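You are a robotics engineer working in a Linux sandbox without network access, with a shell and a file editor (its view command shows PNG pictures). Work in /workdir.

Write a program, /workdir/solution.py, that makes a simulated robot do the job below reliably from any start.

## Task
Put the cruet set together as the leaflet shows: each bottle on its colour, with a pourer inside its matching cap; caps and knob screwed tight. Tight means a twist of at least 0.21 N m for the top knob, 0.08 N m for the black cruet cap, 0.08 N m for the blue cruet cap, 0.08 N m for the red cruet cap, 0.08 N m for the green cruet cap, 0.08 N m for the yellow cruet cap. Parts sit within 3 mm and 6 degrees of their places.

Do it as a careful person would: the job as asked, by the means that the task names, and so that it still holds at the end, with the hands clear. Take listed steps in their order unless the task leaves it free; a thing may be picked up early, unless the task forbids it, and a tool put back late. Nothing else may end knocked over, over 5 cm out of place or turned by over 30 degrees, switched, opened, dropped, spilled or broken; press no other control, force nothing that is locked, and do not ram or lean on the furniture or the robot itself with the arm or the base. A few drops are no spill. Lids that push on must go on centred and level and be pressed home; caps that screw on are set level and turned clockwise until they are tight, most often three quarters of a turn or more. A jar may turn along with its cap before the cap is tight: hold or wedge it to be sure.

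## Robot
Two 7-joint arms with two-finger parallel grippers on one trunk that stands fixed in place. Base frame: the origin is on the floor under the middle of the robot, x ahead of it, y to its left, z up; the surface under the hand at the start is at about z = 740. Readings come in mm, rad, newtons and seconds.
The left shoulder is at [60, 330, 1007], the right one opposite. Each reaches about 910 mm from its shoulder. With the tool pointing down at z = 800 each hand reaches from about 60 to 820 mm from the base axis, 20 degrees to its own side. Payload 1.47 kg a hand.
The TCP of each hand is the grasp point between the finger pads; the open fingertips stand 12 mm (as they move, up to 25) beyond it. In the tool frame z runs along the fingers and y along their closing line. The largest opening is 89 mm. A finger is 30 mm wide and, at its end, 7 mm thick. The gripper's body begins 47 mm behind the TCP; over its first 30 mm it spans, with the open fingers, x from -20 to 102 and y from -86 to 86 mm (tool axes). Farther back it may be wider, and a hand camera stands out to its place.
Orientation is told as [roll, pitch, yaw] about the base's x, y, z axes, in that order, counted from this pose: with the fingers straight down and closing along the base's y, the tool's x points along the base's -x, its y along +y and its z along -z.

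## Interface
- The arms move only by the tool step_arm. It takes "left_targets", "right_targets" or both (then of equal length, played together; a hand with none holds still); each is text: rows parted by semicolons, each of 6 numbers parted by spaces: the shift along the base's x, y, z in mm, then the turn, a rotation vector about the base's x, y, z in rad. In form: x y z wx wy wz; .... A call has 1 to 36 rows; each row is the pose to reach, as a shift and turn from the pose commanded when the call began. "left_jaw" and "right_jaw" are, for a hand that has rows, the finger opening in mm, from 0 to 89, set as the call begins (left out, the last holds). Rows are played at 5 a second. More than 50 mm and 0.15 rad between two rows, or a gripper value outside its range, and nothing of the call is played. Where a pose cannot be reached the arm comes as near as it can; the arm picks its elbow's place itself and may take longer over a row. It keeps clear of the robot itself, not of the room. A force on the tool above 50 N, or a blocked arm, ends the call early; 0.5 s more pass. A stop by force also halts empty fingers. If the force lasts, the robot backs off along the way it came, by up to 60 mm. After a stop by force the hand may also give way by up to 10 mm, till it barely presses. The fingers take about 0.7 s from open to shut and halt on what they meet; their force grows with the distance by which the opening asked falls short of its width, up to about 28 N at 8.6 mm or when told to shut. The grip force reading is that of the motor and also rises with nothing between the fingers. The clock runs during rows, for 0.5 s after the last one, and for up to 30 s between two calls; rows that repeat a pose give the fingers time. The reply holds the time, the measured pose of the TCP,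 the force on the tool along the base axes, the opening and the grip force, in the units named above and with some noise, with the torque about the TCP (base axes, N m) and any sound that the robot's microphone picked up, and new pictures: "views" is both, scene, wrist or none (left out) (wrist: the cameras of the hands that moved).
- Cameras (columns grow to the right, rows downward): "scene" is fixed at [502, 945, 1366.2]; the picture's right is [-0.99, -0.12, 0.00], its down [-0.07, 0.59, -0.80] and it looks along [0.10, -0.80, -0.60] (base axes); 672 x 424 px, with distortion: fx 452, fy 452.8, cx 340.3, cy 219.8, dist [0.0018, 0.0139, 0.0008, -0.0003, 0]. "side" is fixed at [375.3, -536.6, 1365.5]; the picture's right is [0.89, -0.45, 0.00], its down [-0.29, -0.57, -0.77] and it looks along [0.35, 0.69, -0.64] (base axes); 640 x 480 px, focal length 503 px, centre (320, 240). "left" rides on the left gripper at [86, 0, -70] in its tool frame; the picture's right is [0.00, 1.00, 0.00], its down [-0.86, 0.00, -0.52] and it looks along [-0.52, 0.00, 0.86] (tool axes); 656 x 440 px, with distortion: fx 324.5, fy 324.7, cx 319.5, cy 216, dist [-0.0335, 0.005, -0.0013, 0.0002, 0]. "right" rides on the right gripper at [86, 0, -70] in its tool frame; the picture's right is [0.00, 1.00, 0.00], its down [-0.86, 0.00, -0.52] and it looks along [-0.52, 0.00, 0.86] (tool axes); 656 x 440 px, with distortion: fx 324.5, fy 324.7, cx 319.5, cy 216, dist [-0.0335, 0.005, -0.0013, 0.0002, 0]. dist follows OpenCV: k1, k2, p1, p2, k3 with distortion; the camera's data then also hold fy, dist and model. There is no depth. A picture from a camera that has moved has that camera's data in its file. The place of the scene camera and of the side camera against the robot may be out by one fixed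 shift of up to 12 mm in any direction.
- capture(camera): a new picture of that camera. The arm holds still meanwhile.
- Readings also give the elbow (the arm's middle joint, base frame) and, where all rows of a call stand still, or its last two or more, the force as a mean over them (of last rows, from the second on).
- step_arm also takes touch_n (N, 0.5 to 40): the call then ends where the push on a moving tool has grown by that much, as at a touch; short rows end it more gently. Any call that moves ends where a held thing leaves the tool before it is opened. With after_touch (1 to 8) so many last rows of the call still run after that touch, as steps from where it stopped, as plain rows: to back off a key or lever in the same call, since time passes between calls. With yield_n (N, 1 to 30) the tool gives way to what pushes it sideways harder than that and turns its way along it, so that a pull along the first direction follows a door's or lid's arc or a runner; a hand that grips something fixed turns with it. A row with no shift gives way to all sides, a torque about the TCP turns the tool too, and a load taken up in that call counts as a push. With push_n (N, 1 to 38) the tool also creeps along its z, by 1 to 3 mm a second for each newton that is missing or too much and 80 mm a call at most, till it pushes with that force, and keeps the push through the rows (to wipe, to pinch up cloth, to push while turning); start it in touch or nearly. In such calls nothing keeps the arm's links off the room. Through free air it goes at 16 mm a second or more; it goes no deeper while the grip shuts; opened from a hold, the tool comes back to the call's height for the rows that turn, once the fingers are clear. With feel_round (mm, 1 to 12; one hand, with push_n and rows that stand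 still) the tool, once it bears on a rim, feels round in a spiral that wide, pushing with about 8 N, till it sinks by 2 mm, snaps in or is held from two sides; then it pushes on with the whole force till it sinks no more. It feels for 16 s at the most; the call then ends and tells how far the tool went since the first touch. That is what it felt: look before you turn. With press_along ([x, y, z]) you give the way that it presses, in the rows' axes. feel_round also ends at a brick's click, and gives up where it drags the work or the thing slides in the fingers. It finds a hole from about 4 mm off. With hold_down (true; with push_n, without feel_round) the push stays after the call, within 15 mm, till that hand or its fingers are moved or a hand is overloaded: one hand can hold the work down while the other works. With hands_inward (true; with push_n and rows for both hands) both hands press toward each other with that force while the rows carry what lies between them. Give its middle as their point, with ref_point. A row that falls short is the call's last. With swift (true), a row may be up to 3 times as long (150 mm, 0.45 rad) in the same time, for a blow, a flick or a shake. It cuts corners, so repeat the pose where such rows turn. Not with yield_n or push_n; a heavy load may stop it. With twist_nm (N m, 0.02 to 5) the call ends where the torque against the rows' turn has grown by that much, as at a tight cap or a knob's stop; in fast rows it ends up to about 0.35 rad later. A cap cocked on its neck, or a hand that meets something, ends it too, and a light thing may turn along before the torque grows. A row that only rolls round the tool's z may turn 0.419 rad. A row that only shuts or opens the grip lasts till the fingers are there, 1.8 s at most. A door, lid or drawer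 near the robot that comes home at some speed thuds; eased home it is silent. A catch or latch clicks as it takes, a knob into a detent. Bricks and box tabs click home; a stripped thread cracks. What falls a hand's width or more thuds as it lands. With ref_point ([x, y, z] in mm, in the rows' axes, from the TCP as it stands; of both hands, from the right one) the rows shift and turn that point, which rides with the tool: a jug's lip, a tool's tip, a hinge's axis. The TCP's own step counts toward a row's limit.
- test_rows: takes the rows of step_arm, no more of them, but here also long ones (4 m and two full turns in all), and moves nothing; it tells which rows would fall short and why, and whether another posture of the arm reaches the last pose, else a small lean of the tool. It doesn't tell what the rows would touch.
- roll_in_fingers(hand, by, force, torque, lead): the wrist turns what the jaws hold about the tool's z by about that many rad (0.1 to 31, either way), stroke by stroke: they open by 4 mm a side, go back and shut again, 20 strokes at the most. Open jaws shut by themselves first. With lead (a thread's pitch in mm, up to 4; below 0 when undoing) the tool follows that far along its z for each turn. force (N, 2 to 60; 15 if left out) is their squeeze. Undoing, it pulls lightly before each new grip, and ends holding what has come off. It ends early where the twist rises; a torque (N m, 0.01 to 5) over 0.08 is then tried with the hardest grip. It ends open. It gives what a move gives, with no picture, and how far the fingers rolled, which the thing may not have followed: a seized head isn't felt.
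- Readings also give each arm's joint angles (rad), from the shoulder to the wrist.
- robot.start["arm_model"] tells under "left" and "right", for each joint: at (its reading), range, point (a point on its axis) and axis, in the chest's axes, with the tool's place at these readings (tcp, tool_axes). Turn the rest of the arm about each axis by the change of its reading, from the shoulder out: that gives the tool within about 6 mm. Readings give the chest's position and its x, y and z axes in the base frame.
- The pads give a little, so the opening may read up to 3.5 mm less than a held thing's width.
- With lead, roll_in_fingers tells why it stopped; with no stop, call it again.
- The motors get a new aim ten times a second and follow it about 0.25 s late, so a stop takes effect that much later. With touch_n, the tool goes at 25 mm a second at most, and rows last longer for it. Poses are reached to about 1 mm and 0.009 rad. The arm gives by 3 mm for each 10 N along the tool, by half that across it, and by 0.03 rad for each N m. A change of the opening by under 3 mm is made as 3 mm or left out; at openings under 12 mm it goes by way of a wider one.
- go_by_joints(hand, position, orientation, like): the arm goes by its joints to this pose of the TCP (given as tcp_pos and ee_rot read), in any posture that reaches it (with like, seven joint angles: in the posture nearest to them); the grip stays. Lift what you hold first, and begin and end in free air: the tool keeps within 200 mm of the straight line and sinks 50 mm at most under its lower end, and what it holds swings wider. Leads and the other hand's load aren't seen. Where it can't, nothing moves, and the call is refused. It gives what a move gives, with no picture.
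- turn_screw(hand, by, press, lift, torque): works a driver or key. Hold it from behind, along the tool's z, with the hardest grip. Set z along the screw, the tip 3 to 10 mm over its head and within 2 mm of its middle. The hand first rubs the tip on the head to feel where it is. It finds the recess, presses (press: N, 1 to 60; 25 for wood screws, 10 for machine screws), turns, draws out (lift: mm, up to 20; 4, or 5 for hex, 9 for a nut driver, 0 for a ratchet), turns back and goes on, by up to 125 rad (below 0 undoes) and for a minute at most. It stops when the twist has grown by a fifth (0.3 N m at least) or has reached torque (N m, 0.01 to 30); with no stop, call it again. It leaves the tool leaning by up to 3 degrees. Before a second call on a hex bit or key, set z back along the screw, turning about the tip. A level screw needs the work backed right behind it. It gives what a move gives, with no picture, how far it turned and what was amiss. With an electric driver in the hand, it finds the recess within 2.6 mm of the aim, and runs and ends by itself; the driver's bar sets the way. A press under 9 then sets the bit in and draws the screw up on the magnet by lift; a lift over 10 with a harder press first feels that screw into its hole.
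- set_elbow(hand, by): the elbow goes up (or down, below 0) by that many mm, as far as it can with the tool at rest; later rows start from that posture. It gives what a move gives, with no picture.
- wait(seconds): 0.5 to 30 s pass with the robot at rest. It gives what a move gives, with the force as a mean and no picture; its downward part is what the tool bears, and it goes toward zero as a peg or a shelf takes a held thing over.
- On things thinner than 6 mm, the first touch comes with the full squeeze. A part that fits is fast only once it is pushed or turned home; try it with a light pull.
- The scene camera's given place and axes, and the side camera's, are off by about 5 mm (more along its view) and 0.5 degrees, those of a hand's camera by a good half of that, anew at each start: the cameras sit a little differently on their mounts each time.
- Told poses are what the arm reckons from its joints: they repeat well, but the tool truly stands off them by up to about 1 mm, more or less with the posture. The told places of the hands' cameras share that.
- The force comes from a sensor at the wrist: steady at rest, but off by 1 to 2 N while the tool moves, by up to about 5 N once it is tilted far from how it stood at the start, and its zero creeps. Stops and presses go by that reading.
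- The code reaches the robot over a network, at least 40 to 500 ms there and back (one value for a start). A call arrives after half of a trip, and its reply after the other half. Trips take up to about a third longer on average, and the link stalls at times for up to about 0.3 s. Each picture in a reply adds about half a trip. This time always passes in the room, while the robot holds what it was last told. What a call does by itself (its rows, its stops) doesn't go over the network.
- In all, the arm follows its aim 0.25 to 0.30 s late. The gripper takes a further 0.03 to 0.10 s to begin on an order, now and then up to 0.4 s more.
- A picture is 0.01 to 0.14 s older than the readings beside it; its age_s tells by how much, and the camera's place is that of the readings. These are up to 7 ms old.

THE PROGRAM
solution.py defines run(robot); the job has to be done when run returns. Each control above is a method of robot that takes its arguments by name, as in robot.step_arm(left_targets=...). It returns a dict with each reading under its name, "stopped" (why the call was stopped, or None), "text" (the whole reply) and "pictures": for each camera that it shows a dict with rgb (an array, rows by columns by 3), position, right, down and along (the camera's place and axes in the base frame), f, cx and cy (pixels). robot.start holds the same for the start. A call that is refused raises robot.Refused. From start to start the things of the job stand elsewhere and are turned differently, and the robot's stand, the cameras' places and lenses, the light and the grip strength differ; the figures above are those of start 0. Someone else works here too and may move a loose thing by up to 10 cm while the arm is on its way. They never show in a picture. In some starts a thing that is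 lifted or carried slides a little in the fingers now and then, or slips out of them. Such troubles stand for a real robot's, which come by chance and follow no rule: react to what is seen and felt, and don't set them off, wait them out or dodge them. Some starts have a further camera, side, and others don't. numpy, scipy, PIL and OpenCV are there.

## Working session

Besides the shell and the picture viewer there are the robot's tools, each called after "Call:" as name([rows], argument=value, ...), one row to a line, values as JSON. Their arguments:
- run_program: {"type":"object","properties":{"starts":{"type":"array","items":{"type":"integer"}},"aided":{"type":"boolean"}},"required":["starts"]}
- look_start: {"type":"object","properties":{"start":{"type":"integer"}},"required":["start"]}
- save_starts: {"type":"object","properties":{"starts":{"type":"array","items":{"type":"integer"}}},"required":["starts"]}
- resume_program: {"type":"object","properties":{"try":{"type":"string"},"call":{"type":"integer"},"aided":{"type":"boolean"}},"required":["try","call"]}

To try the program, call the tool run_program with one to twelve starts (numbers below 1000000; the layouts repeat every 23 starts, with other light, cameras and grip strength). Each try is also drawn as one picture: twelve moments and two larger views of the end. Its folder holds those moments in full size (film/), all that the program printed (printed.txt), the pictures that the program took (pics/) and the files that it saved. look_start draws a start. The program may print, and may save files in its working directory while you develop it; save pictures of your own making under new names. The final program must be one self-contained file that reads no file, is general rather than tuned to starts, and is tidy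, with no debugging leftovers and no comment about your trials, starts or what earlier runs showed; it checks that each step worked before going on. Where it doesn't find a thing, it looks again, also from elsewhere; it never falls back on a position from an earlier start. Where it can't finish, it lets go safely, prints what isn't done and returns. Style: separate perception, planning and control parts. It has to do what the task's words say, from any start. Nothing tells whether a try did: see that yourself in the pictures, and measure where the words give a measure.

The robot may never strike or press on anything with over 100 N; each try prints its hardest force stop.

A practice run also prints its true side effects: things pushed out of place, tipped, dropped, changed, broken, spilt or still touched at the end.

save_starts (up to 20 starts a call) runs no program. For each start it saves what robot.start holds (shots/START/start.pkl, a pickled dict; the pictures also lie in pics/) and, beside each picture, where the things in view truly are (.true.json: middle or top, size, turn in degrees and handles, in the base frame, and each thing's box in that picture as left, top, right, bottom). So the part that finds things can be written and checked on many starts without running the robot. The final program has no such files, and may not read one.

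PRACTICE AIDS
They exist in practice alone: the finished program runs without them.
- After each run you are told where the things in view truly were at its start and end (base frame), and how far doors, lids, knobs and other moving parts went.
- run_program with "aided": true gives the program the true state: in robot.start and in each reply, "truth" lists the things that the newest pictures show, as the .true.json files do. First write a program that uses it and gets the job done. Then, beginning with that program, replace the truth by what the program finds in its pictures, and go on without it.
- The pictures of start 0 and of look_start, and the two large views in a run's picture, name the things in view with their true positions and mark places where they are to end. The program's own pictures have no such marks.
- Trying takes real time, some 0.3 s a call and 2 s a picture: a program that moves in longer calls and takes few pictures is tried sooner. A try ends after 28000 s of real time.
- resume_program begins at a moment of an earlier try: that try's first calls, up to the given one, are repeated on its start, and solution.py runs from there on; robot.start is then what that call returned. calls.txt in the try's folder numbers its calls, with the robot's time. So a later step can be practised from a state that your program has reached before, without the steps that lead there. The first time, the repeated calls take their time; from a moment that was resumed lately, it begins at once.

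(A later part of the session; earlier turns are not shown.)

View /workdir/tmp/ends37.png

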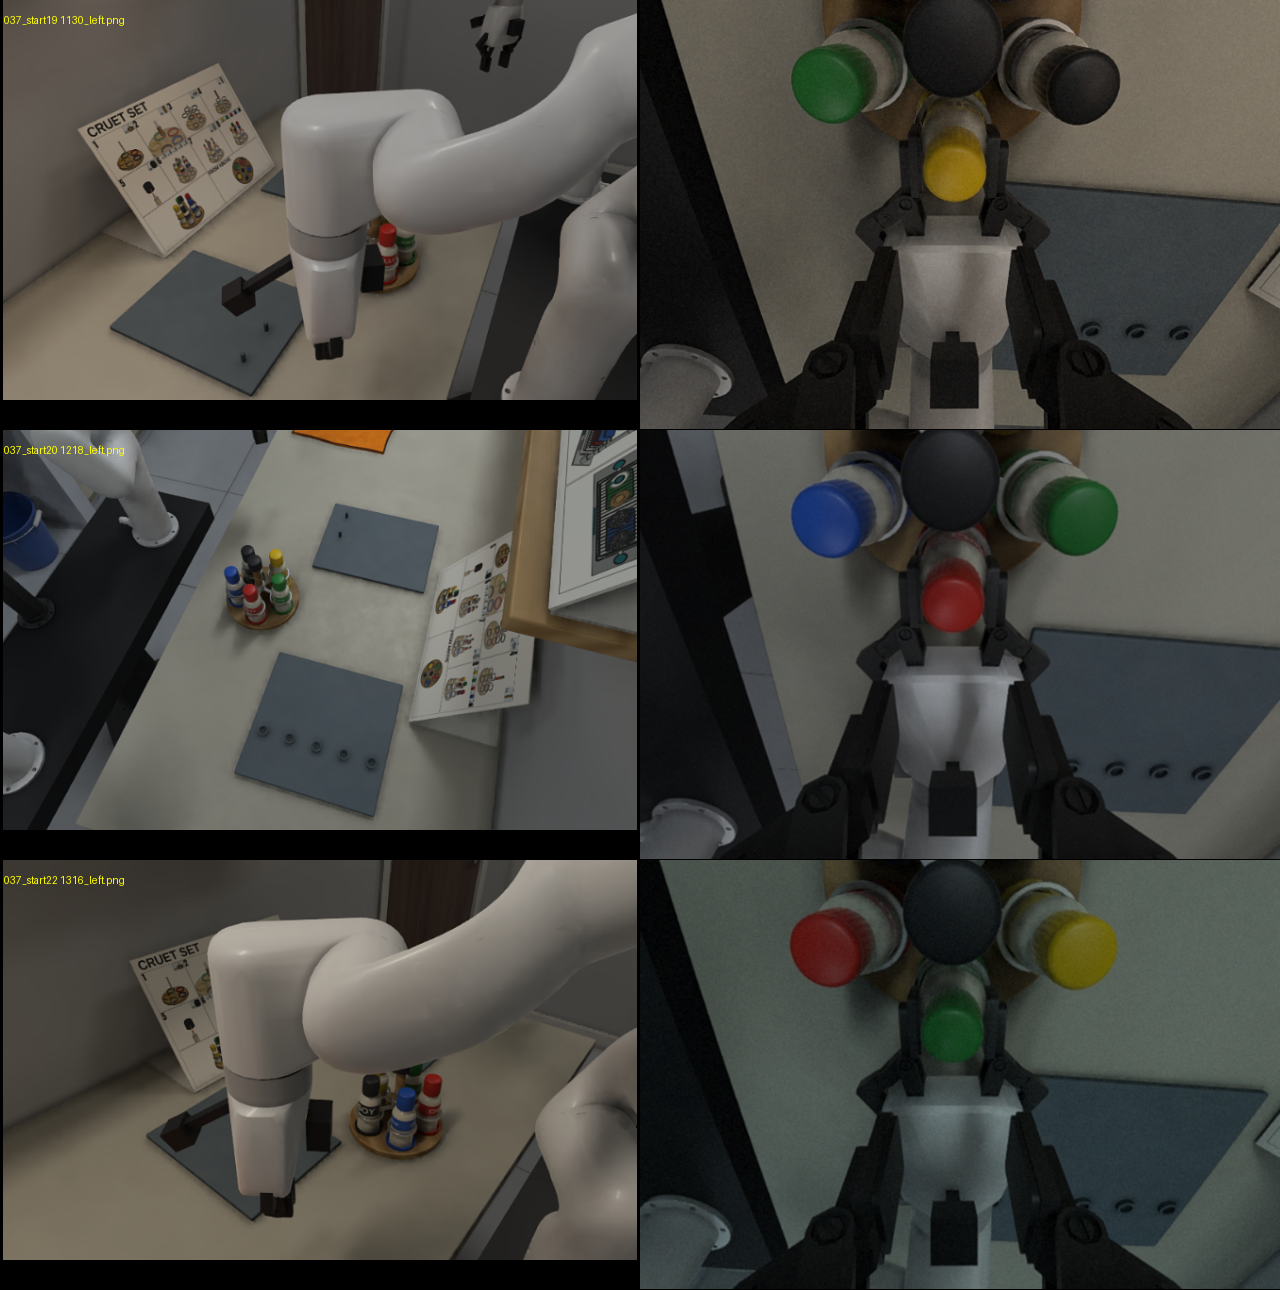

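Call:
run_program(starts=[20231,31399,48790,57119,66540,73961,85384,90004,123456,654321], aided=false)

```text
start 20231: the program ran to its end; ended at 2537 s after 1094 calls; force stops 0; side effects: none; picture: runs/038_start20231/film.png
truly, at the start (base frame, mm): cruet stand middle [514.0, 312.0, 815.0], turned 96.0 degrees; short sleeve middle [557.0, 486.0, 768.0], turned 88.0 degrees; long sleeve middle [426.0, 584.0, 749.0], turned -89.0 degrees; ring guard middle [622.0, 638.0, 760.0], turned 90.0 degrees; black banded cruet middle [687.0, 47.0, 798.0], turned 105.0 degrees; pourer middle [623.0, 90.0, 763.0], turned 136.0 degrees; blue banded cruet middle [515.0, 130.0, 798.0], turned -90.0 degrees; pourer middle [798.0, 37.0, 750.0], turned 106.0 degrees; red banded cruet middle [747.0, 348.0, 788.0], turned -121.0 degrees; pourer middle [499.0, -46.0, 763.0], turned 41.0 degrees; green banded cruet middle [559.0, 20.0, 798.0], turned 28.0 degrees; pourer middle [517.0, 77.0, 763.0], turned 121.0 degrees; yellow banded cruet middle [622.0, 161.0, 798.0], turned 135.0 degrees; pourer middle [573.0, 92.0, 763.0], turned -5.0 degrees; top knob middle [655.0, 464.0, 763.0], turned 175.0 degrees; black cruet cap middle [784.0, -107.0, 755.0], turned 90.0 degrees
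truly, at the end (base frame, mm): cruet stand middle [423.0, 323.0, 815.0], turned 149.0 degrees; short sleeve middle [423.0, 323.0, 774.0], turned 122.0 degrees; long sleeve middle [423.0, 323.0, 845.0], turned 162.0 degrees; ring guard middle [426.0, 328.0, 802.0], turned 150.0 degrees; black banded cruet middle [453.0, 374.0, 804.0], turned 153.0 degrees; pourer middle [479.0, 310.0, 855.0], turned 148.0 degrees; blue banded cruet middle [383.0, 368.0, 804.0], turned 24.0 degrees; pourer middle [453.0, 374.0, 855.0], turned 27.0 degrees; red banded cruet middle [371.0, 300.0, 804.0], turned -92.0 degrees; pourer middle [429.0, 267.0, 855.0], turned 102.0 degrees; green banded cruet middle [429.0, 267.0, 804.0], turned 93.0 degrees; yellow banded cruet middle [480.0, 310.0, 804.0], turned 138.0 degrees; top knob middle [423.0, 323.0, 891.0], turned -155.0 degrees; black cruet cap middle [453.0, 374.0, 857.0], turned 171.0 degrees; blue cruet cap middle [383.0, 368.0, 857.0], turned -154.0 degrees; red cruet cap middle [371.0, 300.0, 857.0], turned -87.0 degrees
Setback on trying to make ready for the short sleeve: the stand is not where it was
The cruet set is assembled.

start 31399: the program ran to its end; ended at 2467 s after 1147 calls; force stops 0; side effects: none; picture: runs/038_start31399/film.png
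truly, at the start (base frame, mm): cruet stand middle [591.0, 159.0, 815.0], turned -85.0 degrees; short sleeve middle [629.0, 529.0, 749.0], turned 178.0 degrees; long sleeve middle [581.0, 524.0, 773.0], turned -65.0 degrees; ring guard middle [649.0, 395.0, 760.0], turned -90.0 degrees; black banded cruet middle [665.0, -86.0, 798.0], turned -88.0 degrees; pourer middle [742.0, -210.0, 763.0], turned 177.0 degrees; blue banded cruet middle [554.0, 14.0, 798.0], turned 10.0 degrees; pourer middle [708.0, -147.0, 763.0], turned -51.0 degrees; red banded cruet middle [745.0, 103.0, 788.0], turned -92.0 degrees; pourer middle [458.0, -137.0, 753.0], turned -173.0 degrees; green banded cruet middle [511.0, -94.0, 798.0], turned 101.0 degrees; pourer middle [653.0, -148.0, 763.0], turned -155.0 degrees; yellow banded cruet middle [644.0, 1.0, 798.0], turned 49.0 degrees; pourer middle [590.0, -107.0, 763.0], turned -4.0 degrees; top knob middle [510.0, 325.0, 763.0], turned 90.0 degrees; black cruet cap middle [438.0, -73.0, 755.0], turned -78.0 degrees
truly, at the end (base frame, mm): cruet stand middle [401.0, 148.0, 815.0], turned -67.0 degrees; short sleeve middle [401.0, 148.0, 774.0], turned -137.0 degrees; long sleeve middle [400.0, 147.0, 845.0], turned -79.0 degrees; ring guard middle [397.0, 152.0, 802.0], turned -139.0 degrees; black banded cruet middle [347.0, 124.0, 804.0], turned -122.0 degrees; pourer middle [347.0, 125.0, 855.0], turned 143.0 degrees; blue banded cruet middle [407.0, 89.0, 804.0], turned -26.0 degrees; red banded cruet middle [458.0, 134.0, 804.0], turned -86.0 degrees; pourer middle [406.0, 89.0, 855.0], turned -173.0 degrees; green banded cruet middle [431.0, 198.0, 804.0], turned 121.0 degrees; pourer middle [431.0, 198.0, 855.0], turned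 -121.0 degrees; yellow banded cruet middle [363.0, 190.0, 804.0], turned -31.0 degrees; pourer middle [458.0, 134.0, 855.0], turned 0.0 degrees; top knob middle [401.0, 148.0, 891.0], turned 68.0 degrees; black cruet cap middle [347.0, 124.0, 857.0], turned 154.0 degrees; blue cruet cap middle [407.0, 89.0, 857.0], turned 163.0 degrees
Setback on trying to fit the pourer: the right hand shut to 0 mm instead of 11 mm
The cruet set is assembled.

start 48790: the program ran to its end; ended at 507 s after 234 calls; force stops 0; side effects: none; picture: runs/038_start48790/film.png
truly, at the start (base frame, mm): cruet stand middle [639.0, 200.0, 815.0], turned -101.0 degrees; short sleeve middle [500.0, 557.0, 768.0], turned -87.0 degrees; long sleeve middle [457.0, 587.0, 773.0], turned 140.0 degrees; ring guard middle [649.0, 537.0, 760.0], turned 1.0 degrees; black banded cruet middle [558.0, -204.0, 798.0], turned 120.0 degrees; pourer middle [648.0, -85.0, 763.0], turned -15.0 degrees; blue banded cruet middle [515.0, 30.0, 798.0], turned -90.0 degrees; pourer middle [613.0, -39.0, 763.0], turned -40.0 degrees; red banded cruet middle [676.0, 32.0, 798.0], turned -66.0 degrees; pourer middle [753.0, -18.0, 763.0], turned -117.0 degrees; green banded cruet middle [522.0, -74.0, 798.0], turned 174.0 degrees; pourer middle [570.0, -48.0, 763.0], turned 175.0 degrees; yellow banded cruet middle [615.0, 30.0, 798.0], turned -90.0 degrees; pourer middle [747.0, -81.0, 763.0], turned 107.0 degrees; top knob middle [510.0, 375.0, 763.0], turned 90.0 degrees; black cruet cap middle [584.0, -130.0, 766.0], turned 121.0 degrees
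truly, at the end (base frame, mm): cruet stand middle [420.0, 200.0, 815.0], turned -101.0 degrees; short sleeve middle [223.0, 278.0, 749.0], turned -118.0 degrees; long sleeve middle [457.0, 587.0, 773.0], turned 140.0 degrees; ring guard middle [649.0, 537.0, 760.0], turned 1.0 degrees; black banded cruet middle [558.0, -204.0, 798.0], turned 120.0 degrees; pourer middle [648.0, -85.0, 763.0], turned -15.0 degrees; blue banded cruet middle [515.0, 30.0, 798.0], turned -90.0 degrees; pourer middle [613.0, -39.0, 763.0], turned -40.0 degrees; red banded cruet middle [676.0, 32.0, 798.0], turned -66.0 degrees; pourer middle [753.0, -18.0, 763.0], turned -117.0 degrees; green banded cruet middle [522.0, -74.0, 798.0], turned 174.0 degrees; pourer middle [570.0, -48.0, 763.0], turned 175.0 degrees; yellow banded cruet middle [615.0, 30.0, 798.0], turned -90.0 degrees; pourer middle [747.0, -81.0, 763.0], turned 107.0 degrees; top knob middle [510.0, 375.0, 763.0], turned 90.0 degrees; black cruet cap middle [584.0, -130.0, 766.0], turned 121.0 degrees
Setback on trying to fit the short sleeve: the short sleeve slipped
Setback on trying to fit the short sleeve: the short sleeve was not found
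Setback on trying to fit the short sleeve: the short sleeve was not found
Setback on trying to fit the short sleeve: the short sleeve was not found
Setback on trying to fit the short sleeve: the short sleeve was not found
Setback on trying to fit the short sleeve: the short sleeve was not found
Not done: fit the short sleeve; fit the guard; align the guard; fit the long sleeve; fit the knob; tighten the knob; check the guard; fit the blue bottle; fit the red bottle; fit the green bottle; fit the yellow bottle; fit the black bottle; fit the pourer; fit the pourer; fit the pourer; fit the pourer; fit the pourer; fit the blue cap; fit the red cap; fit the green cap; fit the yellow cap; fit the black cap; tighten the red cap; tighten the green cap; tighten the yellow cap; tighten the black cap; tighten the blue cap.

start 57119: the program ran to its end; ended at 2460 s after 1075 calls; force stops 0; side effects: none; picture: runs/038_start57119/film.png
truly, at the start (base frame, mm): cruet stand middle [586.0, 315.0, 815.0], turned -91.0 degrees; short sleeve middle [482.0, 680.0, 758.0], turned -138.0 degrees; long sleeve middle [473.0, 557.0, 783.0], turned -120.0 degrees; ring guard middle [648.0, 654.0, 760.0], turned 73.0 degrees; black banded cruet middle [690.0, -54.0, 798.0], turned 122.0 degrees; pourer middle [724.0, 26.0, 763.0], turned -105.0 degrees; blue banded cruet middle [515.0, 130.0, 798.0], turned -90.0 degrees; pourer middle [468.0, 83.0, 763.0], turned 176.0 degrees; red banded cruet middle [751.0, 191.0, 788.0], turned -69.0 degrees; pourer middle [475.0, -3.0, 763.0], turned 176.0 degrees; green banded cruet middle [540.0, 60.0, 798.0], turned -159.0 degrees; pourer middle [779.0, 53.0, 751.0], turned -74.0 degrees; yellow banded cruet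 middle [615.0, 130.0, 798.0], turned -90.0 degrees; pourer middle [673.0, 4.0, 763.0], turned 104.0 degrees; top knob middle [631.0, 463.0, 763.0], turned -124.0 degrees; black cruet cap middle [666.0, 96.0, 766.0], turned -93.0 degrees
truly, at the end (base frame, mm): cruet stand middle [425.0, 320.0, 815.0], turned -66.0 degrees; short sleeve middle [425.0, 320.0, 774.0], turned -165.0 degrees; long sleeve middle [426.0, 320.0, 845.0], turned -120.0 degrees; ring guard middle [431.0, 319.0, 802.0], turned 77.0 degrees; black banded cruet middle [373.0, 297.0, 804.0], turned -153.0 degrees; blue banded cruet middle [431.0, 263.0, 804.0], turned -76.0 degrees; pourer middle [431.0, 263.0, 855.0], turned -163.0 degrees; red banded cruet middle [482.0, 307.0, 804.0], turned -36.0 degrees; pourer middle [482.0, 307.0, 855.0], turned -135.0 degrees; green banded cruet middle [456.0, 371.0, 804.0], turned -116.0 degrees; yellow banded cruet middle [387.0, 363.0, 804.0], turned -121.0 degrees; pourer middle [456.0, 371.0, 855.0], turned 146.0 degrees; top knob middle [425.0, 320.0, 891.0], turned -149.0 degrees; black cruet cap middle [373.0, 297.0, 857.0], turned -39.0 degrees; blue cruet cap middle [431.0, 263.0, 857.0], turned 101.0 degrees; red cruet cap middle [482.0, 307.0, 857.0], turned -121.0 degrees
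Setback on trying to fit the blue cap: the blue cap sat tight on the mat
The cruet set is assembled.

start 66540: the program ran to its end; ended at 2577 s after 1124 calls; force stops 0; side effects: none; picture: runs/038_start66540/film.png
truly, at the start (base frame, mm): cruet stand middle [609.0, 264.0, 815.0], turned -88.0 degrees; short sleeve middle [547.0, 625.0, 758.0], turned -65.0 degrees; long sleeve middle [477.0, 590.0, 783.0], turned -110.0 degrees; ring guard middle [649.0, 495.0, 760.0], turned -90.0 degrees; black banded cruet middle [497.0, -22.0, 798.0], turned -99.0 degrees; pourer middle [528.0, -86.0, 763.0], turned 171.0 degrees; blue banded cruet middle [533.0, 174.0, 761.0], turned -158.0 degrees; pourer middle [571.0, 32.0, 763.0], turned -5.0 degrees; red banded cruet middle [739.0, 116.0, 798.0], turned 103.0 degrees; pourer middle [683.0, -118.0, 763.0], turned -179.0 degrees; green banded cruet middle [731.0, -19.0, 798.0], turned 73.0 degrees; pourer middle [429.0, 36.0, 750.0], turned 99.0 degrees; yellow banded cruet middle [641.0, 79.0, 798.0], turned 145.0 degrees; pourer middle [596.0, -21.0, 763.0], turned -54.0 degrees; top knob middle [510.0, 425.0, 763.0], turned 90.0 degrees; black cruet cap middle [555.0, -133.0, 766.0], turned 90.0 degrees
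truly, at the end (base frame, mm): cruet stand middle [403.0, 290.0, 815.0], turned -67.0 degrees; short sleeve middle [402.0, 290.0, 774.0], turned -89.0 degrees; long sleeve middle [403.0, 290.0, 845.0], turned -123.0 degrees; ring guard middle [397.0, 288.0, 802.0], turned -67.0 degrees; black banded cruet middle [350.0, 268.0, 804.0], turned -76.0 degrees; pourer middle [460.0, 276.0, 855.0], turned -132.0 degrees; blue banded cruet middle [407.0, 233.0, 804.0], turned 51.0 degrees; pourer middle [407.0, 233.0, 855.0], turned 60.0 degrees; red banded cruet middle [460.0, 276.0, 804.0], turned 123.0 degrees; pourer middle [364.0, 334.0, 855.0], turned -161.0 degrees; green banded cruet middle [434.0, 340.0, 804.0], turned 152.0 degrees; pourer middle [351.0, 268.0, 855.0], turned 152.0 degrees; yellow banded cruet middle [364.0, 334.0, 804.0], turned 112.0 degrees; pourer middle [434.0, 340.0, 855.0], turned -16.0 degrees; top knob middle [403.0, 290.0, 891.0], turned 81.0 degrees; black cruet cap middle [350.0, 268.0, 857.0], turned 130.0 degrees
Setback on trying to fit the pourer: the left hand shut to 0 mm instead of 11 mm
The cruet set is assembled.

start 73961: the program ran to its end; ended at 2414 s after 1094 calls; force stops 0; side effects: none; picture: runs/038_start73961/film.png
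truly, at the start (base frame, mm): cruet stand middle [605.0, 200.0, 815.0], turned -94.0 degrees; short sleeve middle [546.0, 468.0, 768.0], turned 22.0 degrees; long sleeve middle [620.0, 574.0, 773.0], turned 145.0 degrees; ring guard middle [672.0, 429.0, 760.0], turned 179.0 degrees; black banded cruet middle [639.0, -41.0, 798.0], turned -10.0 degrees; pourer middle [720.0, -66.0, 763.0], turned -82.0 degrees; blue banded cruet middle [515.0, 30.0, 798.0], turned -90.0 degrees; pourer middle [490.0, -161.0, 763.0], turned -116.0 degrees; red banded cruet middle [741.0, 93.0, 788.0], turned -95.0 degrees; pourer middle [515.0, -120.0, 763.0], turned 159.0 degrees; green banded cruet middle [496.0, -34.0, 798.0], turned -44.0 degrees; pourer middle [593.0, -92.0, 763.0], turned -150.0 degrees; yellow banded cruet middle [651.0, 27.0, 798.0], turned -55.0 degrees; pourer middle [646.0, -113.0, 763.0], turned 4.0 degrees; top knob middle [510.0, 375.0, 763.0], turned 90.0 degrees; black cruet cap middle [538.0, -204.0, 766.0], turned 86.0 degrees
truly, at the end (base frame, mm): cruet stand middle [401.0, 203.0, 815.0], turned -66.0 degrees; short sleeve middle [401.0, 202.0, 774.0], turned -9.0 degrees; long sleeve middle [401.0, 203.0, 845.0], turned 150.0 degrees; ring guard middle [404.0, 208.0, 802.0], turned 149.0 degrees; black banded cruet middle [349.0, 179.0, 804.0], turned 51.0 degrees; pourer middle [349.0, 179.0, 855.0], turned -21.0 degrees; blue banded cruet middle [407.0, 146.0, 804.0], turned -122.0 degrees; pourer middle [459.0, 191.0, 855.0], turned -95.0 degrees; red banded cruet middle [459.0, 191.0, 804.0], turned -102.0 degrees; pourer middle [407.0, 146.0, 855.0], turned 144.0 degrees; green banded cruet middle [432.0, 254.0, 804.0], turned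 29.0 degrees; pourer middle [432.0, 254.0, 855.0], turned -81.0 degrees; yellow banded cruet middle [362.0, 247.0, 804.0], turned -72.0 degrees; pourer middle [362.0, 247.0, 855.0], turned 37.0 degrees; top knob middle [401.0, 203.0, 891.0], turned 78.0 degrees; black cruet cap middle [349.0, 179.0, 857.0], turned 169.0 degrees
Setback on trying to make ready for the short sleeve: the stand is not where it was
The cruet set is assembled.

start 85384: the program ran to its end; ended at 4775 s after 2778 calls; force stops 0; side effects: none; picture: runs/038_start85384/film.png
truly, at the start (base frame, mm): cruet stand middle [585.0, 100.0, 815.0], turned -90.0 degrees; short sleeve middle [502.0, 482.0, 749.0], turned -173.0 degrees; long sleeve middle [475.0, 478.0, 773.0], turned -176.0 degrees; ring guard middle [648.0, 307.0, 760.0], turned 92.0 degrees; black banded cruet middle [665.0, -145.0, 798.0], turned -90.0 degrees; pourer middle [633.0, -231.0, 763.0], turned 58.0 degrees; blue banded cruet middle [515.0, -70.0, 798.0], turned -90.0 degrees; pourer middle [531.0, -245.0, 763.0], turned -100.0 degrees; red banded cruet middle [733.0, 34.0, 760.0], turned -5.0 degrees; pourer middle [557.0, -288.0, 763.0], turned 143.0 degrees; green banded cruet middle [591.0, -161.0, 798.0], turned -120.0 degrees; pourer middle [634.0, -297.0, 763.0], turned 6.0 degrees; yellow banded cruet middle [615.0, -70.0, 798.0], turned -90.0 degrees; pourer middle [716.0, -192.0, 763.0], turned 104.0 degrees; top knob middle [510.0, 275.0, 763.0], turned 90.0 degrees; black cruet cap middle [481.0, -133.0, 766.0], turned 77.0 degrees
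truly, at the end (base frame, mm): cruet stand middle [403.0, 96.0, 815.0], turned -67.0 degrees; short sleeve middle [403.0, 96.0, 774.0], turned -99.0 degrees; long sleeve middle [403.0, 96.0, 845.0], turned 150.0 degrees; ring guard middle [408.0, 95.0, 802.0], turned 77.0 degrees; black banded cruet middle [350.0, 75.0, 804.0], turned -31.0 degrees; pourer middle [434.0, 147.0, 855.0], turned 132.0 degrees; blue banded cruet middle [407.0, 39.0, 804.0], turned -102.0 degrees; red banded cruet middle [461.0, 83.0, 804.0], turned -89.0 degrees; green banded cruet middle [434.0, 147.0, 804.0], turned -45.0 degrees; yellow banded cruet middle [365.0, 141.0, 804.0], turned -67.0 degrees; pourer middle [365.0, 141.0, 855.0], turned 107.0 degrees; top knob middle [403.0, 96.0, 891.0], turned 80.0 degrees; black cruet cap middle [350.0, 75.0, 857.0], turned 112.0 degrees; blue cruet cap middle [407.0, 40.0, 862.0], turned 2.0 degrees; red cruet cap middle [461.0, 83.0, 857.0], turned -148.0 degrees; green cruet cap middle [434.0, 147.0, 857.0], turned -52.0 degrees
Setback on trying to tighten the blue cap: left arm: stopped in row 13 (left hand): the held thing left the tool
Setback on trying to tighten the blue cap: the left arm fell short of a pose
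Setback on trying to tighten the blue cap: the left arm fell short of a pose
Setback on trying to tighten the blue cap: the left arm fell short of a pose
Setback on trying to tighten the blue cap: the left arm fell short of a pose
Setback on trying to tighten the blue cap: the left arm fell short of a pose
Not done: tighten the blue cap.

start 90004: the program ran to its end; ended at 2094 s after 1051 calls; force stops 0; side effects: none; picture: runs/038_start90004/film.png
truly, at the start (base frame, mm): cruet stand middle [608.0, 260.0, 815.0], turned -5.0 degrees; short sleeve middle [505.0, 508.0, 768.0], turned -41.0 degrees; long sleeve middle [569.0, 635.0, 773.0], turned -96.0 degrees; ring guard middle [635.0, 493.0, 760.0], turned 90.0 degrees; black banded cruet middle [665.0, 5.0, 798.0], turned -90.0 degrees; pourer middle [617.0, 19.0, 763.0], turned -128.0 degrees; blue banded cruet middle [553.0, 99.0, 798.0], turned -156.0 degrees; pourer middle [487.0, 31.0, 763.0], turned 155.0 degrees; red banded cruet middle [701.0, 101.0, 798.0], turned -54.0 degrees; pourer middle [723.0, 30.0, 763.0], turned -27.0 degrees; green banded cruet middle [565.0, 5.0, 798.0], turned -90.0 degrees; pourer middle [573.0, -76.0, 763.0], turned -26.0 degrees; yellow banded cruet middle [629.0, 105.0, 798.0], turned 174.0 degrees; pourer middle [761.0, 36.0, 763.0], turned -2.0 degrees; top knob middle [510.0, 425.0, 763.0], turned 90.0 degrees; black cruet cap middle [519.0, -100.0, 766.0], turned -172.0 degrees
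truly, at the end (base frame, mm): cruet stand middle [402.0, 252.0, 815.0], turned 5.0 degrees; short sleeve middle [402.0, 252.0, 774.0], turned -84.0 degrees; long sleeve middle [402.0, 252.0, 845.0], turned -73.0 degrees; ring guard middle [408.0, 251.0, 802.0], turned 77.0 degrees; black banded cruet middle [408.0, 194.0, 804.0], turned -127.0 degrees; pourer middle [431.0, 301.0, 855.0], turned -92.0 degrees; blue banded cruet middle [460.0, 239.0, 804.0], turned -149.0 degrees; red banded cruet middle [431.0, 301.0, 804.0], turned -27.0 degrees; pourer middle [350.0, 229.0, 855.0], turned -20.0 degrees; green banded cruet middle [364.0, 295.0, 804.0], turned -120.0 degrees; pourer middle [364.0, 294.0, 855.0], turned -34.0 degrees; yellow banded cruet middle [350.0, 229.0, 804.0], turned 142.0 degrees; pourer middle [408.0, 194.0, 855.0], turned -64.0 degrees; top knob middle [402.0, 252.0, 891.0], turned 62.0 degrees; black cruet cap middle [408.0, 194.0, 857.0], turned -143.0 degrees; blue cruet cap middle [460.0, 239.0, 857.0], turned -95.0 degrees
Setback on trying to fit the pourer: the left hand shut to 0 mm instead of 11 mm
The cruet set is assembled.

start 123456: the program ran to its end; ended at 2009 s after 1004 calls; force stops 0; side effects: none; picture: runs/038_start123456/film.png
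truly, at the start (base frame, mm): cruet stand middle [585.0, 250.0, 815.0], turned -90.0 degrees; short sleeve middle [640.0, 606.0, 768.0], turned -18.0 degrees; long sleeve middle [520.0, 599.0, 783.0], turned -178.0 degrees; ring guard middle [675.0, 460.0, 760.0], turned 102.0 degrees; black banded cruet middle [633.0, 8.0, 798.0], turned -134.0 degrees; pourer middle [437.0, 2.0, 750.0], turned 82.0 degrees; blue banded cruet middle [515.0, 80.0, 798.0], turned -90.0 degrees; pourer middle [499.0, 1.0, 763.0], turned 135.0 degrees; red banded cruet middle [732.0, 196.0, 788.0], turned 4.0 degrees; pourer middle [639.0, -90.0, 763.0], turned 117.0 degrees; green banded cruet middle [565.0, 5.0, 798.0], turned -90.0 degrees; pourer middle [712.0, -30.0, 763.0], turned 22.0 degrees; yellow banded cruet middle [624.0, 114.0, 798.0], turned -58.0 degrees; pourer middle [755.0, -9.0, 763.0], turned -131.0 degrees; top knob middle [510.0, 425.0, 763.0], turned 90.0 degrees; black cruet cap middle [560.0, -122.0, 766.0], turned 36.0 degrees
truly, at the end (base frame, mm): cruet stand middle [421.0, 254.0, 815.0], turned -67.0 degrees; short sleeve middle [421.0, 254.0, 774.0], turned -14.0 degrees; long sleeve middle [421.0, 254.0, 845.0], turned 79.0 degrees; ring guard middle [426.0, 252.0, 802.0], turned 77.0 degrees; black banded cruet middle [369.0, 230.0, 804.0], turned -121.0 degrees; pourer middle [369.0, 230.0, 855.0], turned 49.0 degrees; blue banded cruet middle [427.0, 196.0, 804.0], turned -148.0 degrees; pourer middle [427.0, 196.0, 855.0], turned 85.0 degrees; red banded cruet middle [478.0, 241.0, 804.0], turned -11.0 degrees; pourer middle [478.0, 241.0, 855.0], turned 150.0 degrees; green banded cruet middle [451.0, 305.0, 804.0], turned -47.0 degrees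; pourer middle [451.0, 305.0, 855.0], turned 56.0 degrees; yellow banded cruet middle [382.0, 297.0, 804.0], turned -87.0 degrees; pourer middle [382.0, 297.0, 855.0], turned -125.0 degrees; top knob middle [421.0, 254.0, 891.0], turned 78.0 degrees; black cruet cap middle [369.0, 230.0, 857.0], turned 71.0 degrees
The cruet set is assembled.

start 654321: the program ran to its end; ended at 2606 s after 1158 calls; force stops 0; side effects: none; picture: runs/038_start654321/film.png
truly, at the start (base frame, mm): cruet stand middle [585.0, 150.0, 815.0], turned -90.0 degrees; short sleeve middle [535.0, 370.0, 768.0], turned -142.0 degrees; long sleeve middle [472.0, 387.0, 783.0], turned -22.0 degrees; ring guard middle [629.0, 495.0, 760.0], turned -169.0 degrees; black banded cruet middle [654.0, -95.0, 798.0], turned -124.0 degrees; pourer middle [639.0, -147.0, 763.0], turned 176.0 degrees; blue banded cruet middle [549.0, 11.0, 798.0], turned 42.0 degrees; pourer middle [555.0, -170.0, 763.0], turned -90.0 degrees; red banded cruet middle [729.0, 157.0, 788.0], turned -27.0 degrees; pourer middle [492.0, -56.0, 763.0], turned -166.0 degrees; green banded cruet middle [538.0, -111.0, 798.0], turned 64.0 degrees; pourer middle [795.0, -221.0, 750.0], turned 81.0 degrees; yellow banded cruet middle [650.0, -20.0, 798.0], turned 66.0 degrees; pourer middle [694.0, -172.0, 763.0], turned 126.0 degrees; top knob middle [510.0, 325.0, 763.0], turned 90.0 degrees; black cruet cap middle [757.0, -118.0, 766.0], turned 104.0 degrees
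truly, at the end (base frame, mm): cruet stand middle [403.0, 153.0, 815.0], turned -67.0 degrees; short sleeve middle [403.0, 153.0, 774.0], turned -150.0 degrees; long sleeve middle [403.0, 153.0, 845.0], turned -10.0 degrees; ring guard middle [406.0, 158.0, 802.0], turned 149.0 degrees; black banded cruet middle [352.0, 129.0, 804.0], turned -86.0 degrees; pourer middle [433.0, 203.0, 855.0], turned -138.0 degrees; blue banded cruet middle [410.0, 95.0, 804.0], turned -46.0 degrees; pourer middle [461.0, 141.0, 855.0], turned -11.0 degrees; red banded cruet middle [461.0, 141.0, 804.0], turned -11.0 degrees; green banded cruet middle [433.0, 203.0, 804.0], turned 80.0 degrees; pourer middle [351.0, 129.0, 855.0], turned -99.0 degrees; yellow banded cruet middle [364.0, 197.0, 804.0], turned 83.0 degrees; pourer middle [364.0, 197.0, 855.0], turned 143.0 degrees; top knob middle [403.0, 153.0, 891.0], turned 70.0 degrees; black cruet cap middle [352.0, 129.0, 857.0], turned 151.0 degrees; blue cruet cap middle [410.0, 95.0, 857.0], turned -173.0 degrees
Setback on trying to fit the yellow bottle: the yellow bottle slipped
The cruet set is assembled.
```

View /workdir/runs/038_start48790/film.png

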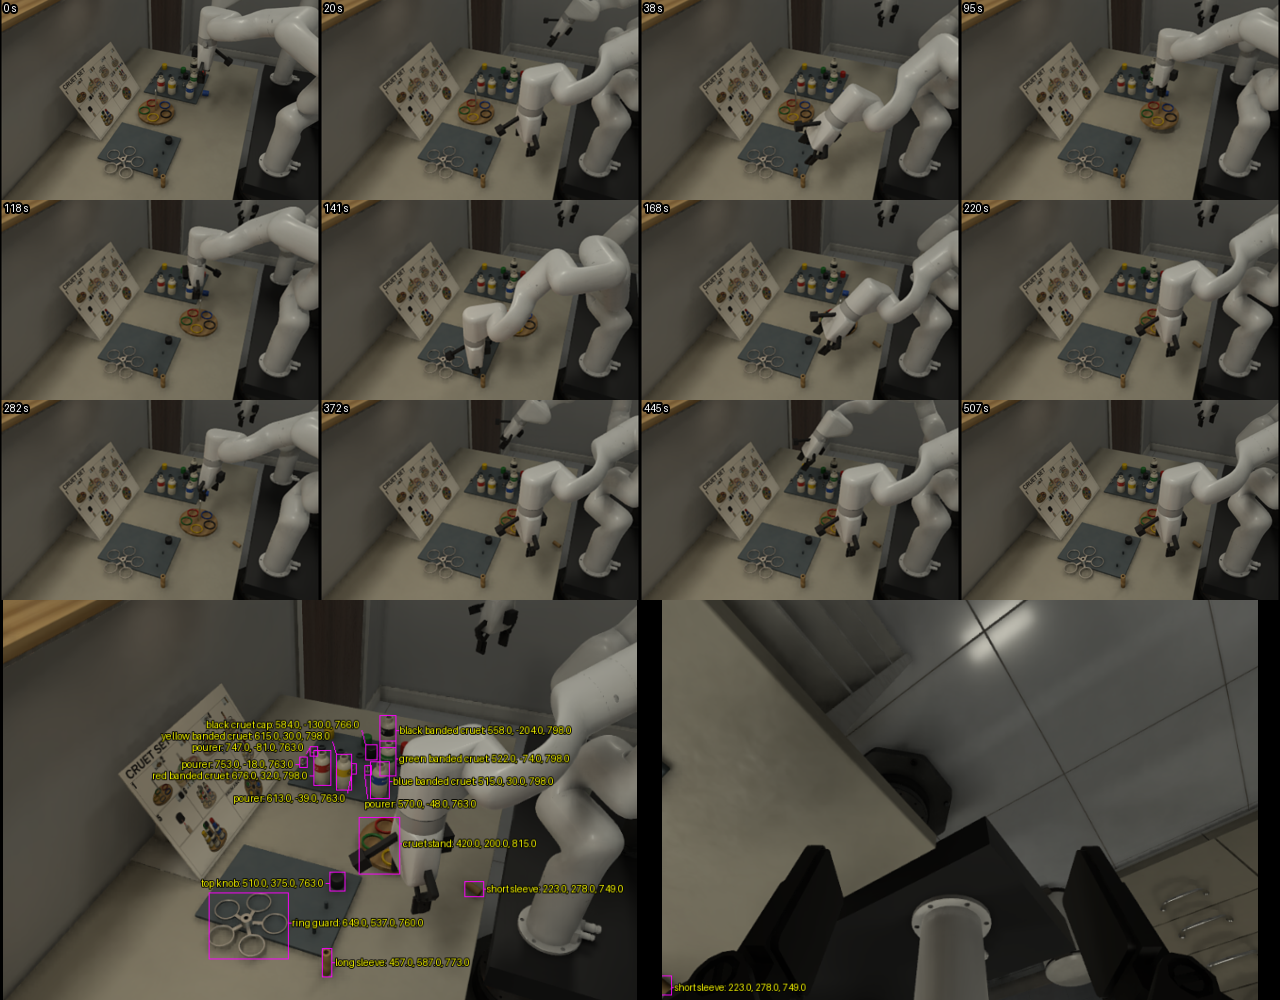

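View /workdir/runs/038_start85384/film.png

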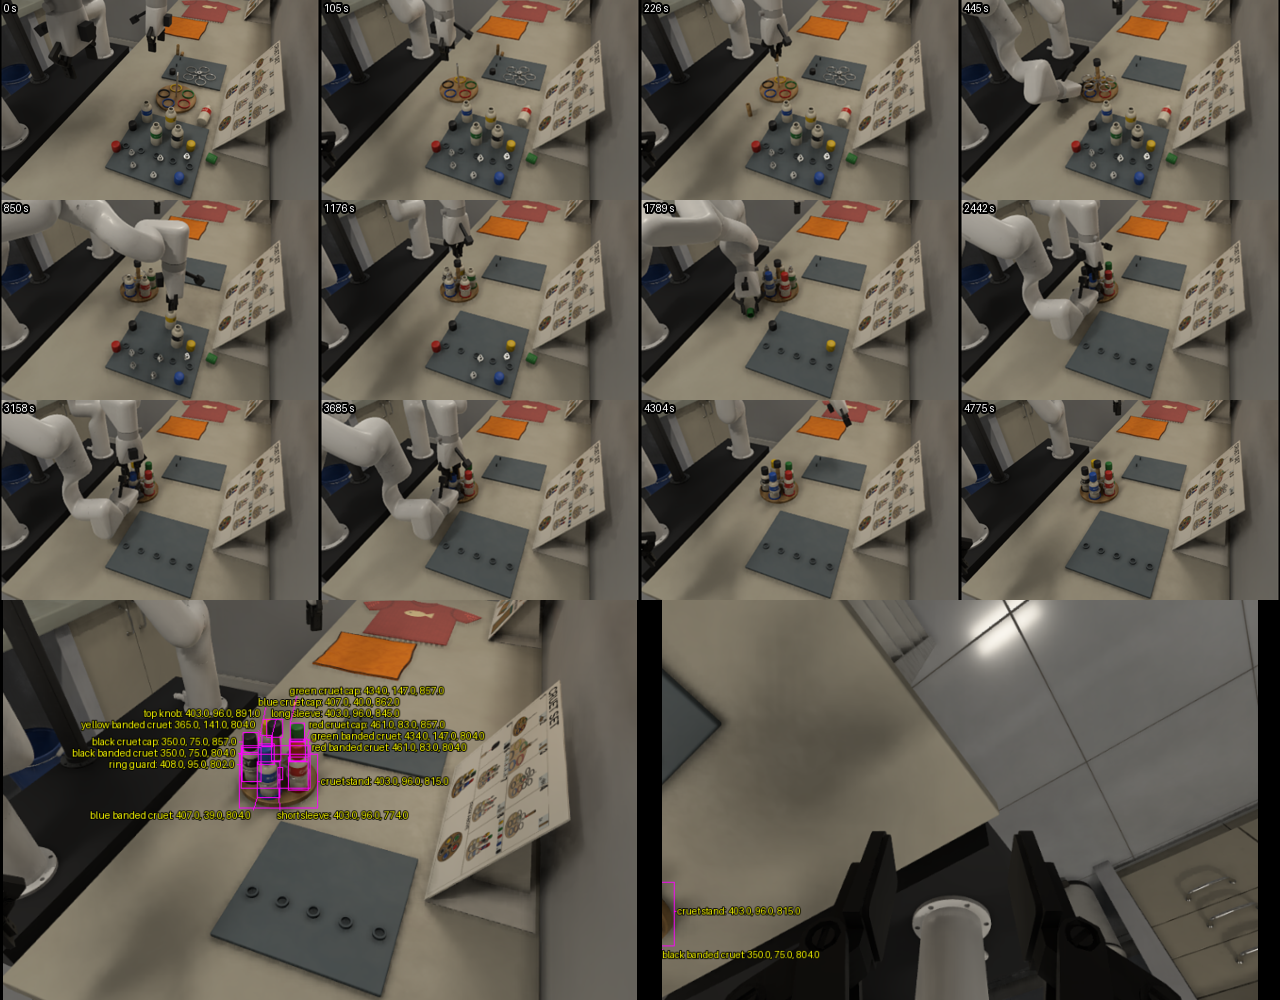

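```bash
cd /workdir && cp solution.py tmp/final_v1.py && for f in dev/mk.sh dev/res.sh dev/tail.py dev/lg.py dev/ed.py dev/sm.py; do echo "== $f"; cat $f; done; grep -n "LOG(\|SAVE(\|DEBUG(\|RESTORE" src/*.py | cut -c1-200
```

```text
== dev/mk.sh
#!/bin/sh
# mk.sh [extra files] : builds solution.py with the dev tail
cd /workdir; cat src/*.py "$@" dev/tail.py > solution.py; python3 -m py_compile solution.py
== dev/res.sh
#!/bin/sh
# res.sh RUN CALL : builds solution.py to resume from that saved state
cd /workdir; echo "_STATE = '$(base64 -w0 runs/$1/state$2.pkl)'" > tmp/state.py; shift; shift; dev/mk.sh tmp/state.py "$@"
== dev/tail.py

# ---- dev tail ----
import pickle as _pk, time as _tm, builtins as _bi, traceback as _tb
np.set_printoptions(precision=1, suppress=True, linewidth=200)
_log = open('log.txt', 'w'); _ncall = [0]; _T = [0.0]; _TRUTH = {}; _nview = [0]
def LOG(*a): _log.write('[%d %.0f] ' % (_ncall[0], _T[0]) + ' '.join(map(str, a)) + '\n'); _log.flush()
def print(*a): LOG('PRINT', *a); _bi.print(*a)
def brief(p): return p and '%s(%.1f,%.1f,%.1f t%.0f h%.1f s%.2f)' % (p.name, *p.origin, p.tilt / DEG, p.heading / DEG, p.score)
class _Spy:
    def __init__(s, r): s.r = r; s.start = r.start; s.Refused = r.Refused; s.truth = None
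    def __getattr__(s, n):
        f = getattr(s.r, n)
        def g(**k):
            try: l = f(**k)
            except s.r.Refused as e: _ncall[0] += 1; LOG('  REFUSED', n, e); raise
            _ncall[0] += 1; _T[0] = l.get('t', _T[0])
            if n == 'capture': s.truth = l.get('truth'); return l
            extra = [x for x in l['text'].split('\n') if not x.startswith(('t:', 'left_', 'right_', 'chest')) and 'joints allow' not in x]
            extra = [x.split('; the commanded')[0].replace('the force on the tool changed by as much as was asked', 'TOUCH') for x in extra]
            for h in ('left', 'right'):
                if (h + '_targets' in k or k.get('hand') == h) and h + '_tcp_pos' in l:
                    o = ' '.join('%s=%.3g' % (a.split('_')[-1] if 'jaw' in a else a, b) for a, b in k.items() if isinstance(b, (int, float)))
                    LOG('  .', h[0], k.get(h + '_targets', '').count(';') + 1, o or '', l[h + '_tcp_pos'], l[h + '_ee_rot'], 'F', l[h + '_force'], 'T', l[h + '_wrist_torque'], 'w', l[h + '_width'], 'q', ' '.join('%.1f' % x for x in l[h + '_joint angles']), extra or '')
            if n == 'test_rows': LOG('  . test', l['text'][:300])
            return l
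        return g
def truth(robot, cam='scene', show=()):
    T = {}
    for t in robot.capture(camera=cam).get('truth') or []:
        T.setdefault(t['name'], []).append(t)
        if any(k in t['name'] for k in show): LOG('   TRUTH', t['name'], t['centre'], t['yaw'], t['tilt'], t['foot_top_z'])
    return T
def near(robot, part):
    key = {'bottle': 'banded', 'guard': 'ring guard', 'knob': 'knob'}.get(part.shape.name, part.shape.name)
    T = [t for t in getattr(robot, 'truth', None) or [] if key in t['name'] and part.colour in t['name']]
    for t in sorted(T, key=lambda t: norm(t['centre'] - part.middle))[:1]: LOG('   TRUTH', t['name'], t['centre'], t['yaw'], t['tilt'], t['foot_top_z'])
import io as _io, base64 as _b64
_IDS = {**{'s' + v.name: v for v in list(globals().values()) if isinstance(v, (Shape, Slab))}, **{'k%d' % i: p for i, p in enumerate(KIT)}}
class _P(_pk.Pickler):
    def persistent_id(s, o): return next((k for k, v in _IDS.items() if v is o), None) if isinstance(o, (Shape, Slab, Part)) else None
class _U(_pk.Unpickler):
    def persistent_load(s, k): return _IDS[k]
def _pack(v): return [_pack(x) for x in v] if isinstance(v, list) else ('PART', dict(vars(v))) if isinstance(v, Part) and v not in KIT else v
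def _unpack(v): return [_unpack(x) for x in v] if isinstance(v, list) else Part(**v[1]) if isinstance(v, tuple) and v[0] == 'PART' else v
def SAVE(job):
    with open('state%d.pkl' % _ncall[0], 'wb') as f:
        _P(f).dump((job.done, _ncall[0], {k: _pack(v) for k, v in vars(job.bench).items()}, {h: vars(a.camera) for h, a in job.arms.items()}, []))
def RESTORE(job):
    if '_STATE' not in globals(): return 0
    n, calls, b, cams, _ = _U(_io.BytesIO(_b64.b64decode(_STATE))).load(); _ncall[0] += calls
    vars(job.bench).update({k: _unpack(v) for k, v in b.items()})
    for h, c in cams.items(): vars(job.arms[h].camera).update(c)
    job.done = {t[:2] for t in job.tasks()[:-n]} if isinstance(n, int) else n
    return 0
_look = Arm.look
def _look2(s):
    v = _look(s); v.n = _nview[0]; _nview[0] += 1
    d = dict(v.picture); d['rgb'] = cv2.imencode('.jpg', d['rgb'], [cv2.IMWRITE_JPEG_QUALITY, 94, cv2.IMWRITE_JPEG_SAMPLING_FACTOR, cv2.IMWRITE_JPEG_SAMPLING_FACTOR_444])[1]
    d.update(hand=s.side, tcp=v.tcp, axes=v.tool_axes, width=v.opening, truth=getattr(s.robot, 'truth', None), call=_ncall[0], cam=dict(vars(s.camera)))
    with open('views.pkl', 'ab') as f: _pk.dump(d, f)
    LOG('  . view', v.n)
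    return v
Arm.look = _look2
_run = run
def run(robot):
    t0 = _tm.process_time()
    robot = _Spy(robot)
    if '_STATE' in globals(): robot.start = robot.wait(seconds=0.5)
    try: _run(robot)
    except Exception: LOG(_tb.format_exc()[-1500:]); _bi.print(_tb.format_exc()[-150:])
    LOG('END cpu %.0f' % (_tm.process_time() - t0))
== dev/lg.py
#!/usr/bin/env python3
# lg.py RUN first last [q] : log lines of these calls
import sys,re,glob
a,b=int(sys.argv[2]),int(sys.argv[3])
for l in open(glob.glob(f'/workdir/runs/{sys.argv[1]}/log.txt')[0]):
    m=re.match(r'\[(\d+) ',l)
    if m and a<=int(m.group(1))<=b:
        l=re.sub(r'^\[(\d+) \d+\] +\.? ?',r'\1 ',l.rstrip()).replace(', ',' ')
        if len(sys.argv)<5: l=re.sub(r' q( -?\d\.\d){7}','',l); l=re.sub(r'\] \[\S+ \S+ (\S+)\] F',r'] y\1 F',l)
        print(l.replace('stopped in ','').replace(' (left hand)','').replace(' (right hand)','')[:230])
== dev/ed.py
def sub(p,a,b):
    p='/workdir/'+p; s=open(p).read(); assert s.count(a)==1,(p,s.count(a),a); open(p,'w').write(s.replace(a,b))
def between(p,a,b,new):
    p='/workdir/'+p; s=open(p).read(); i=s.index(a); j=s.index(b,i+1) if b else len(s); open(p,'w').write(s[:i]+new+s[j:])
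== dev/sm.py
#!/usr/bin/env python3
# sm.py RUN [from] : one line per step
import sys,re,glob
for f in sorted(glob.glob(f'/workdir/runs/{sys.argv[1]}/log.txt')):
    a=int(sys.argv[2]) if len(sys.argv)>2 else 0; out='\n'+f.split('/')[-2]; last=''
    for l in open(f):
        m=re.match(r'\[(\d+) \d+\] +(\S+) ?(.*)',l)
        if not m: out+='\n'+l.rstrip()[:150]; continue
        n,k,r=int(m[1]),m[2],m[3]
        if n<a: continue
        nums=lambda s:[float(x) for x in re.findall(r'-?\d+\.?\d*(?:e[-+]\d+)?',s)]
        if k=='====': out+=f' |{n} '+r.replace('FIT ','').replace('TIGHTEN ','T').replace(' sleeve','').replace(' bottle','B').replace(' cap','C').replace('pourer','P')
        elif k=='INSPECT':
            x,y=(nums(s) for s in r.split('->'))
            d=y and ((x[0]-y[0])**2+(x[1]-y[1])**2)**.5
            out+=' I(none)' if not y else ' I(%.0f t%d %.2f)'%(d,y[3],y[5]) if d>3 or y[3]>3 or y[5]<.42 else ''
        elif k=='GRASP': out+='' if 'final' in r else ' '+r[0].upper()
        elif k=='INHAND': x=nums(r); out+=' H%.0f'%x[0] if abs(x[0])>.1 else ' h'
        elif k=='NECK': x=nums(r); out+=' N(%.1f %.1f %.2f)'%tuple(x) if x[2]<.45 or x[0]**2+x[1]**2>4 else ''
        elif k=='CHECK': x=nums(r); out+=' C(%.1f %.1f %.1f %.2f)'%tuple(x) if x[3]<.33 or x[0]**2+x[1]**2+x[2]**2>7 else ''
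        elif k=='FAULT': out+=' *%s*'%r.split()[0]
        elif k=='GUARD': out+=' G'+r.split()[0]
        elif k in('BORNE','PROUD','AHEAD'): out+=' %s%.2f'%(k[0],nums(r)[0]) if k!='PROUD' or abs(nums(r)[0])>.8 else ''
        elif k=='.' and ' by=' in r: out+=' e'
        elif k=='PRINT': out+=f' !!{n} '+r.split(': ',1)[-1].replace('the ','')[:70]
        elif k=='SURVEY': out+=' S%d/%d'%tuple(nums(r)[7:5:-1])
        elif k=='REFUSED': out+=f' REFUSED{n}'
        elif k=='.' and 'feel_round' in r: out+=f' FEEL{n}'
        elif k=='.' and 'heard' in r: out+=f' {n}'+re.search('heard[^\']*',r)[0][6:]
        elif k=='.' and 'fall short' in r: out+=' x'
        elif k=='END': out+=' END '+l[1:l.index(']')]+' '+r
    print(re.sub(r' \|\d+ \w+( [LR])?(?= \|)','',re.sub(r'(\|\d+ (?:short|guard)[^|]*?) h h',r'\1 h',out).replace(' h |',' |')))
src/55_skills.py:151:            LOG('BORNE', borne)
src/55_skills.py:170:    LOG('PROUD', proud)
src/60_job.py:75:        LOG('SURVEY', brief(stand), len(wanted), len(bench.loose), *map(brief, bench.loose))
src/60_job.py:83:            LOG('LOST', brief(stand))
src/60_job.py:87:        LOG('STAND', brief(stand), brief(bench.stand))
src/60_job.py:102:        LOG('INSPECT', brief(part), '->', brief(seen)); near(self.robot, part)
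src/60_job.py:113:        LOG('INHAND', arm.load.part.origin[2] - held.origin[2], brief(held)); near(self.robot, held)
src/60_job.py:126:            LOG('CHECK', step.name, seen.origin - seat.origin, '%.2f' % presence(seen, view, bench.things())); near(self.robot, seat)
src/60_job.py:189:        LOG('GRASP', arm.side, '%.1f' % grasp.merit, grasp.opening, arm.coordinates(grasp.pose), arm.coordinates(release) if release else 'final')
src/60_job.py:247:            LOG('SPOT', bench.work_spot)
src/60_job.py:278:        LOG('CAL', brief(bench.stand), self.left.camera.shift, self.left.camera.turn * 1000)
src/60_job.py:291:            LOG('NECK', (neck.origin - seat.origin)[:2], neck.score)
src/60_job.py:358:        LOG('==== FIT', step.name)
src/60_job.py:379:            LOG('GUARD', '%.1f' % (error / DEG), brief(guard)); near(self.robot, guard); near(self.robot, bench.stand)
src/60_job.py:415:        LOG('==== TIGHTEN knob')
src/60_job.py:452:            LOG('AHEAD', self.turn_needed(step))
src/60_job.py:460:        LOG('==== TIGHTEN', step.name)
src/60_job.py:477:        LOG('CAP', seen.origin - cap.origin, seen.score); near(self.robot, cap)
src/60_job.py:506:        total = RESTORE(self)
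src/60_job.py:512:                SAVE(self)
```

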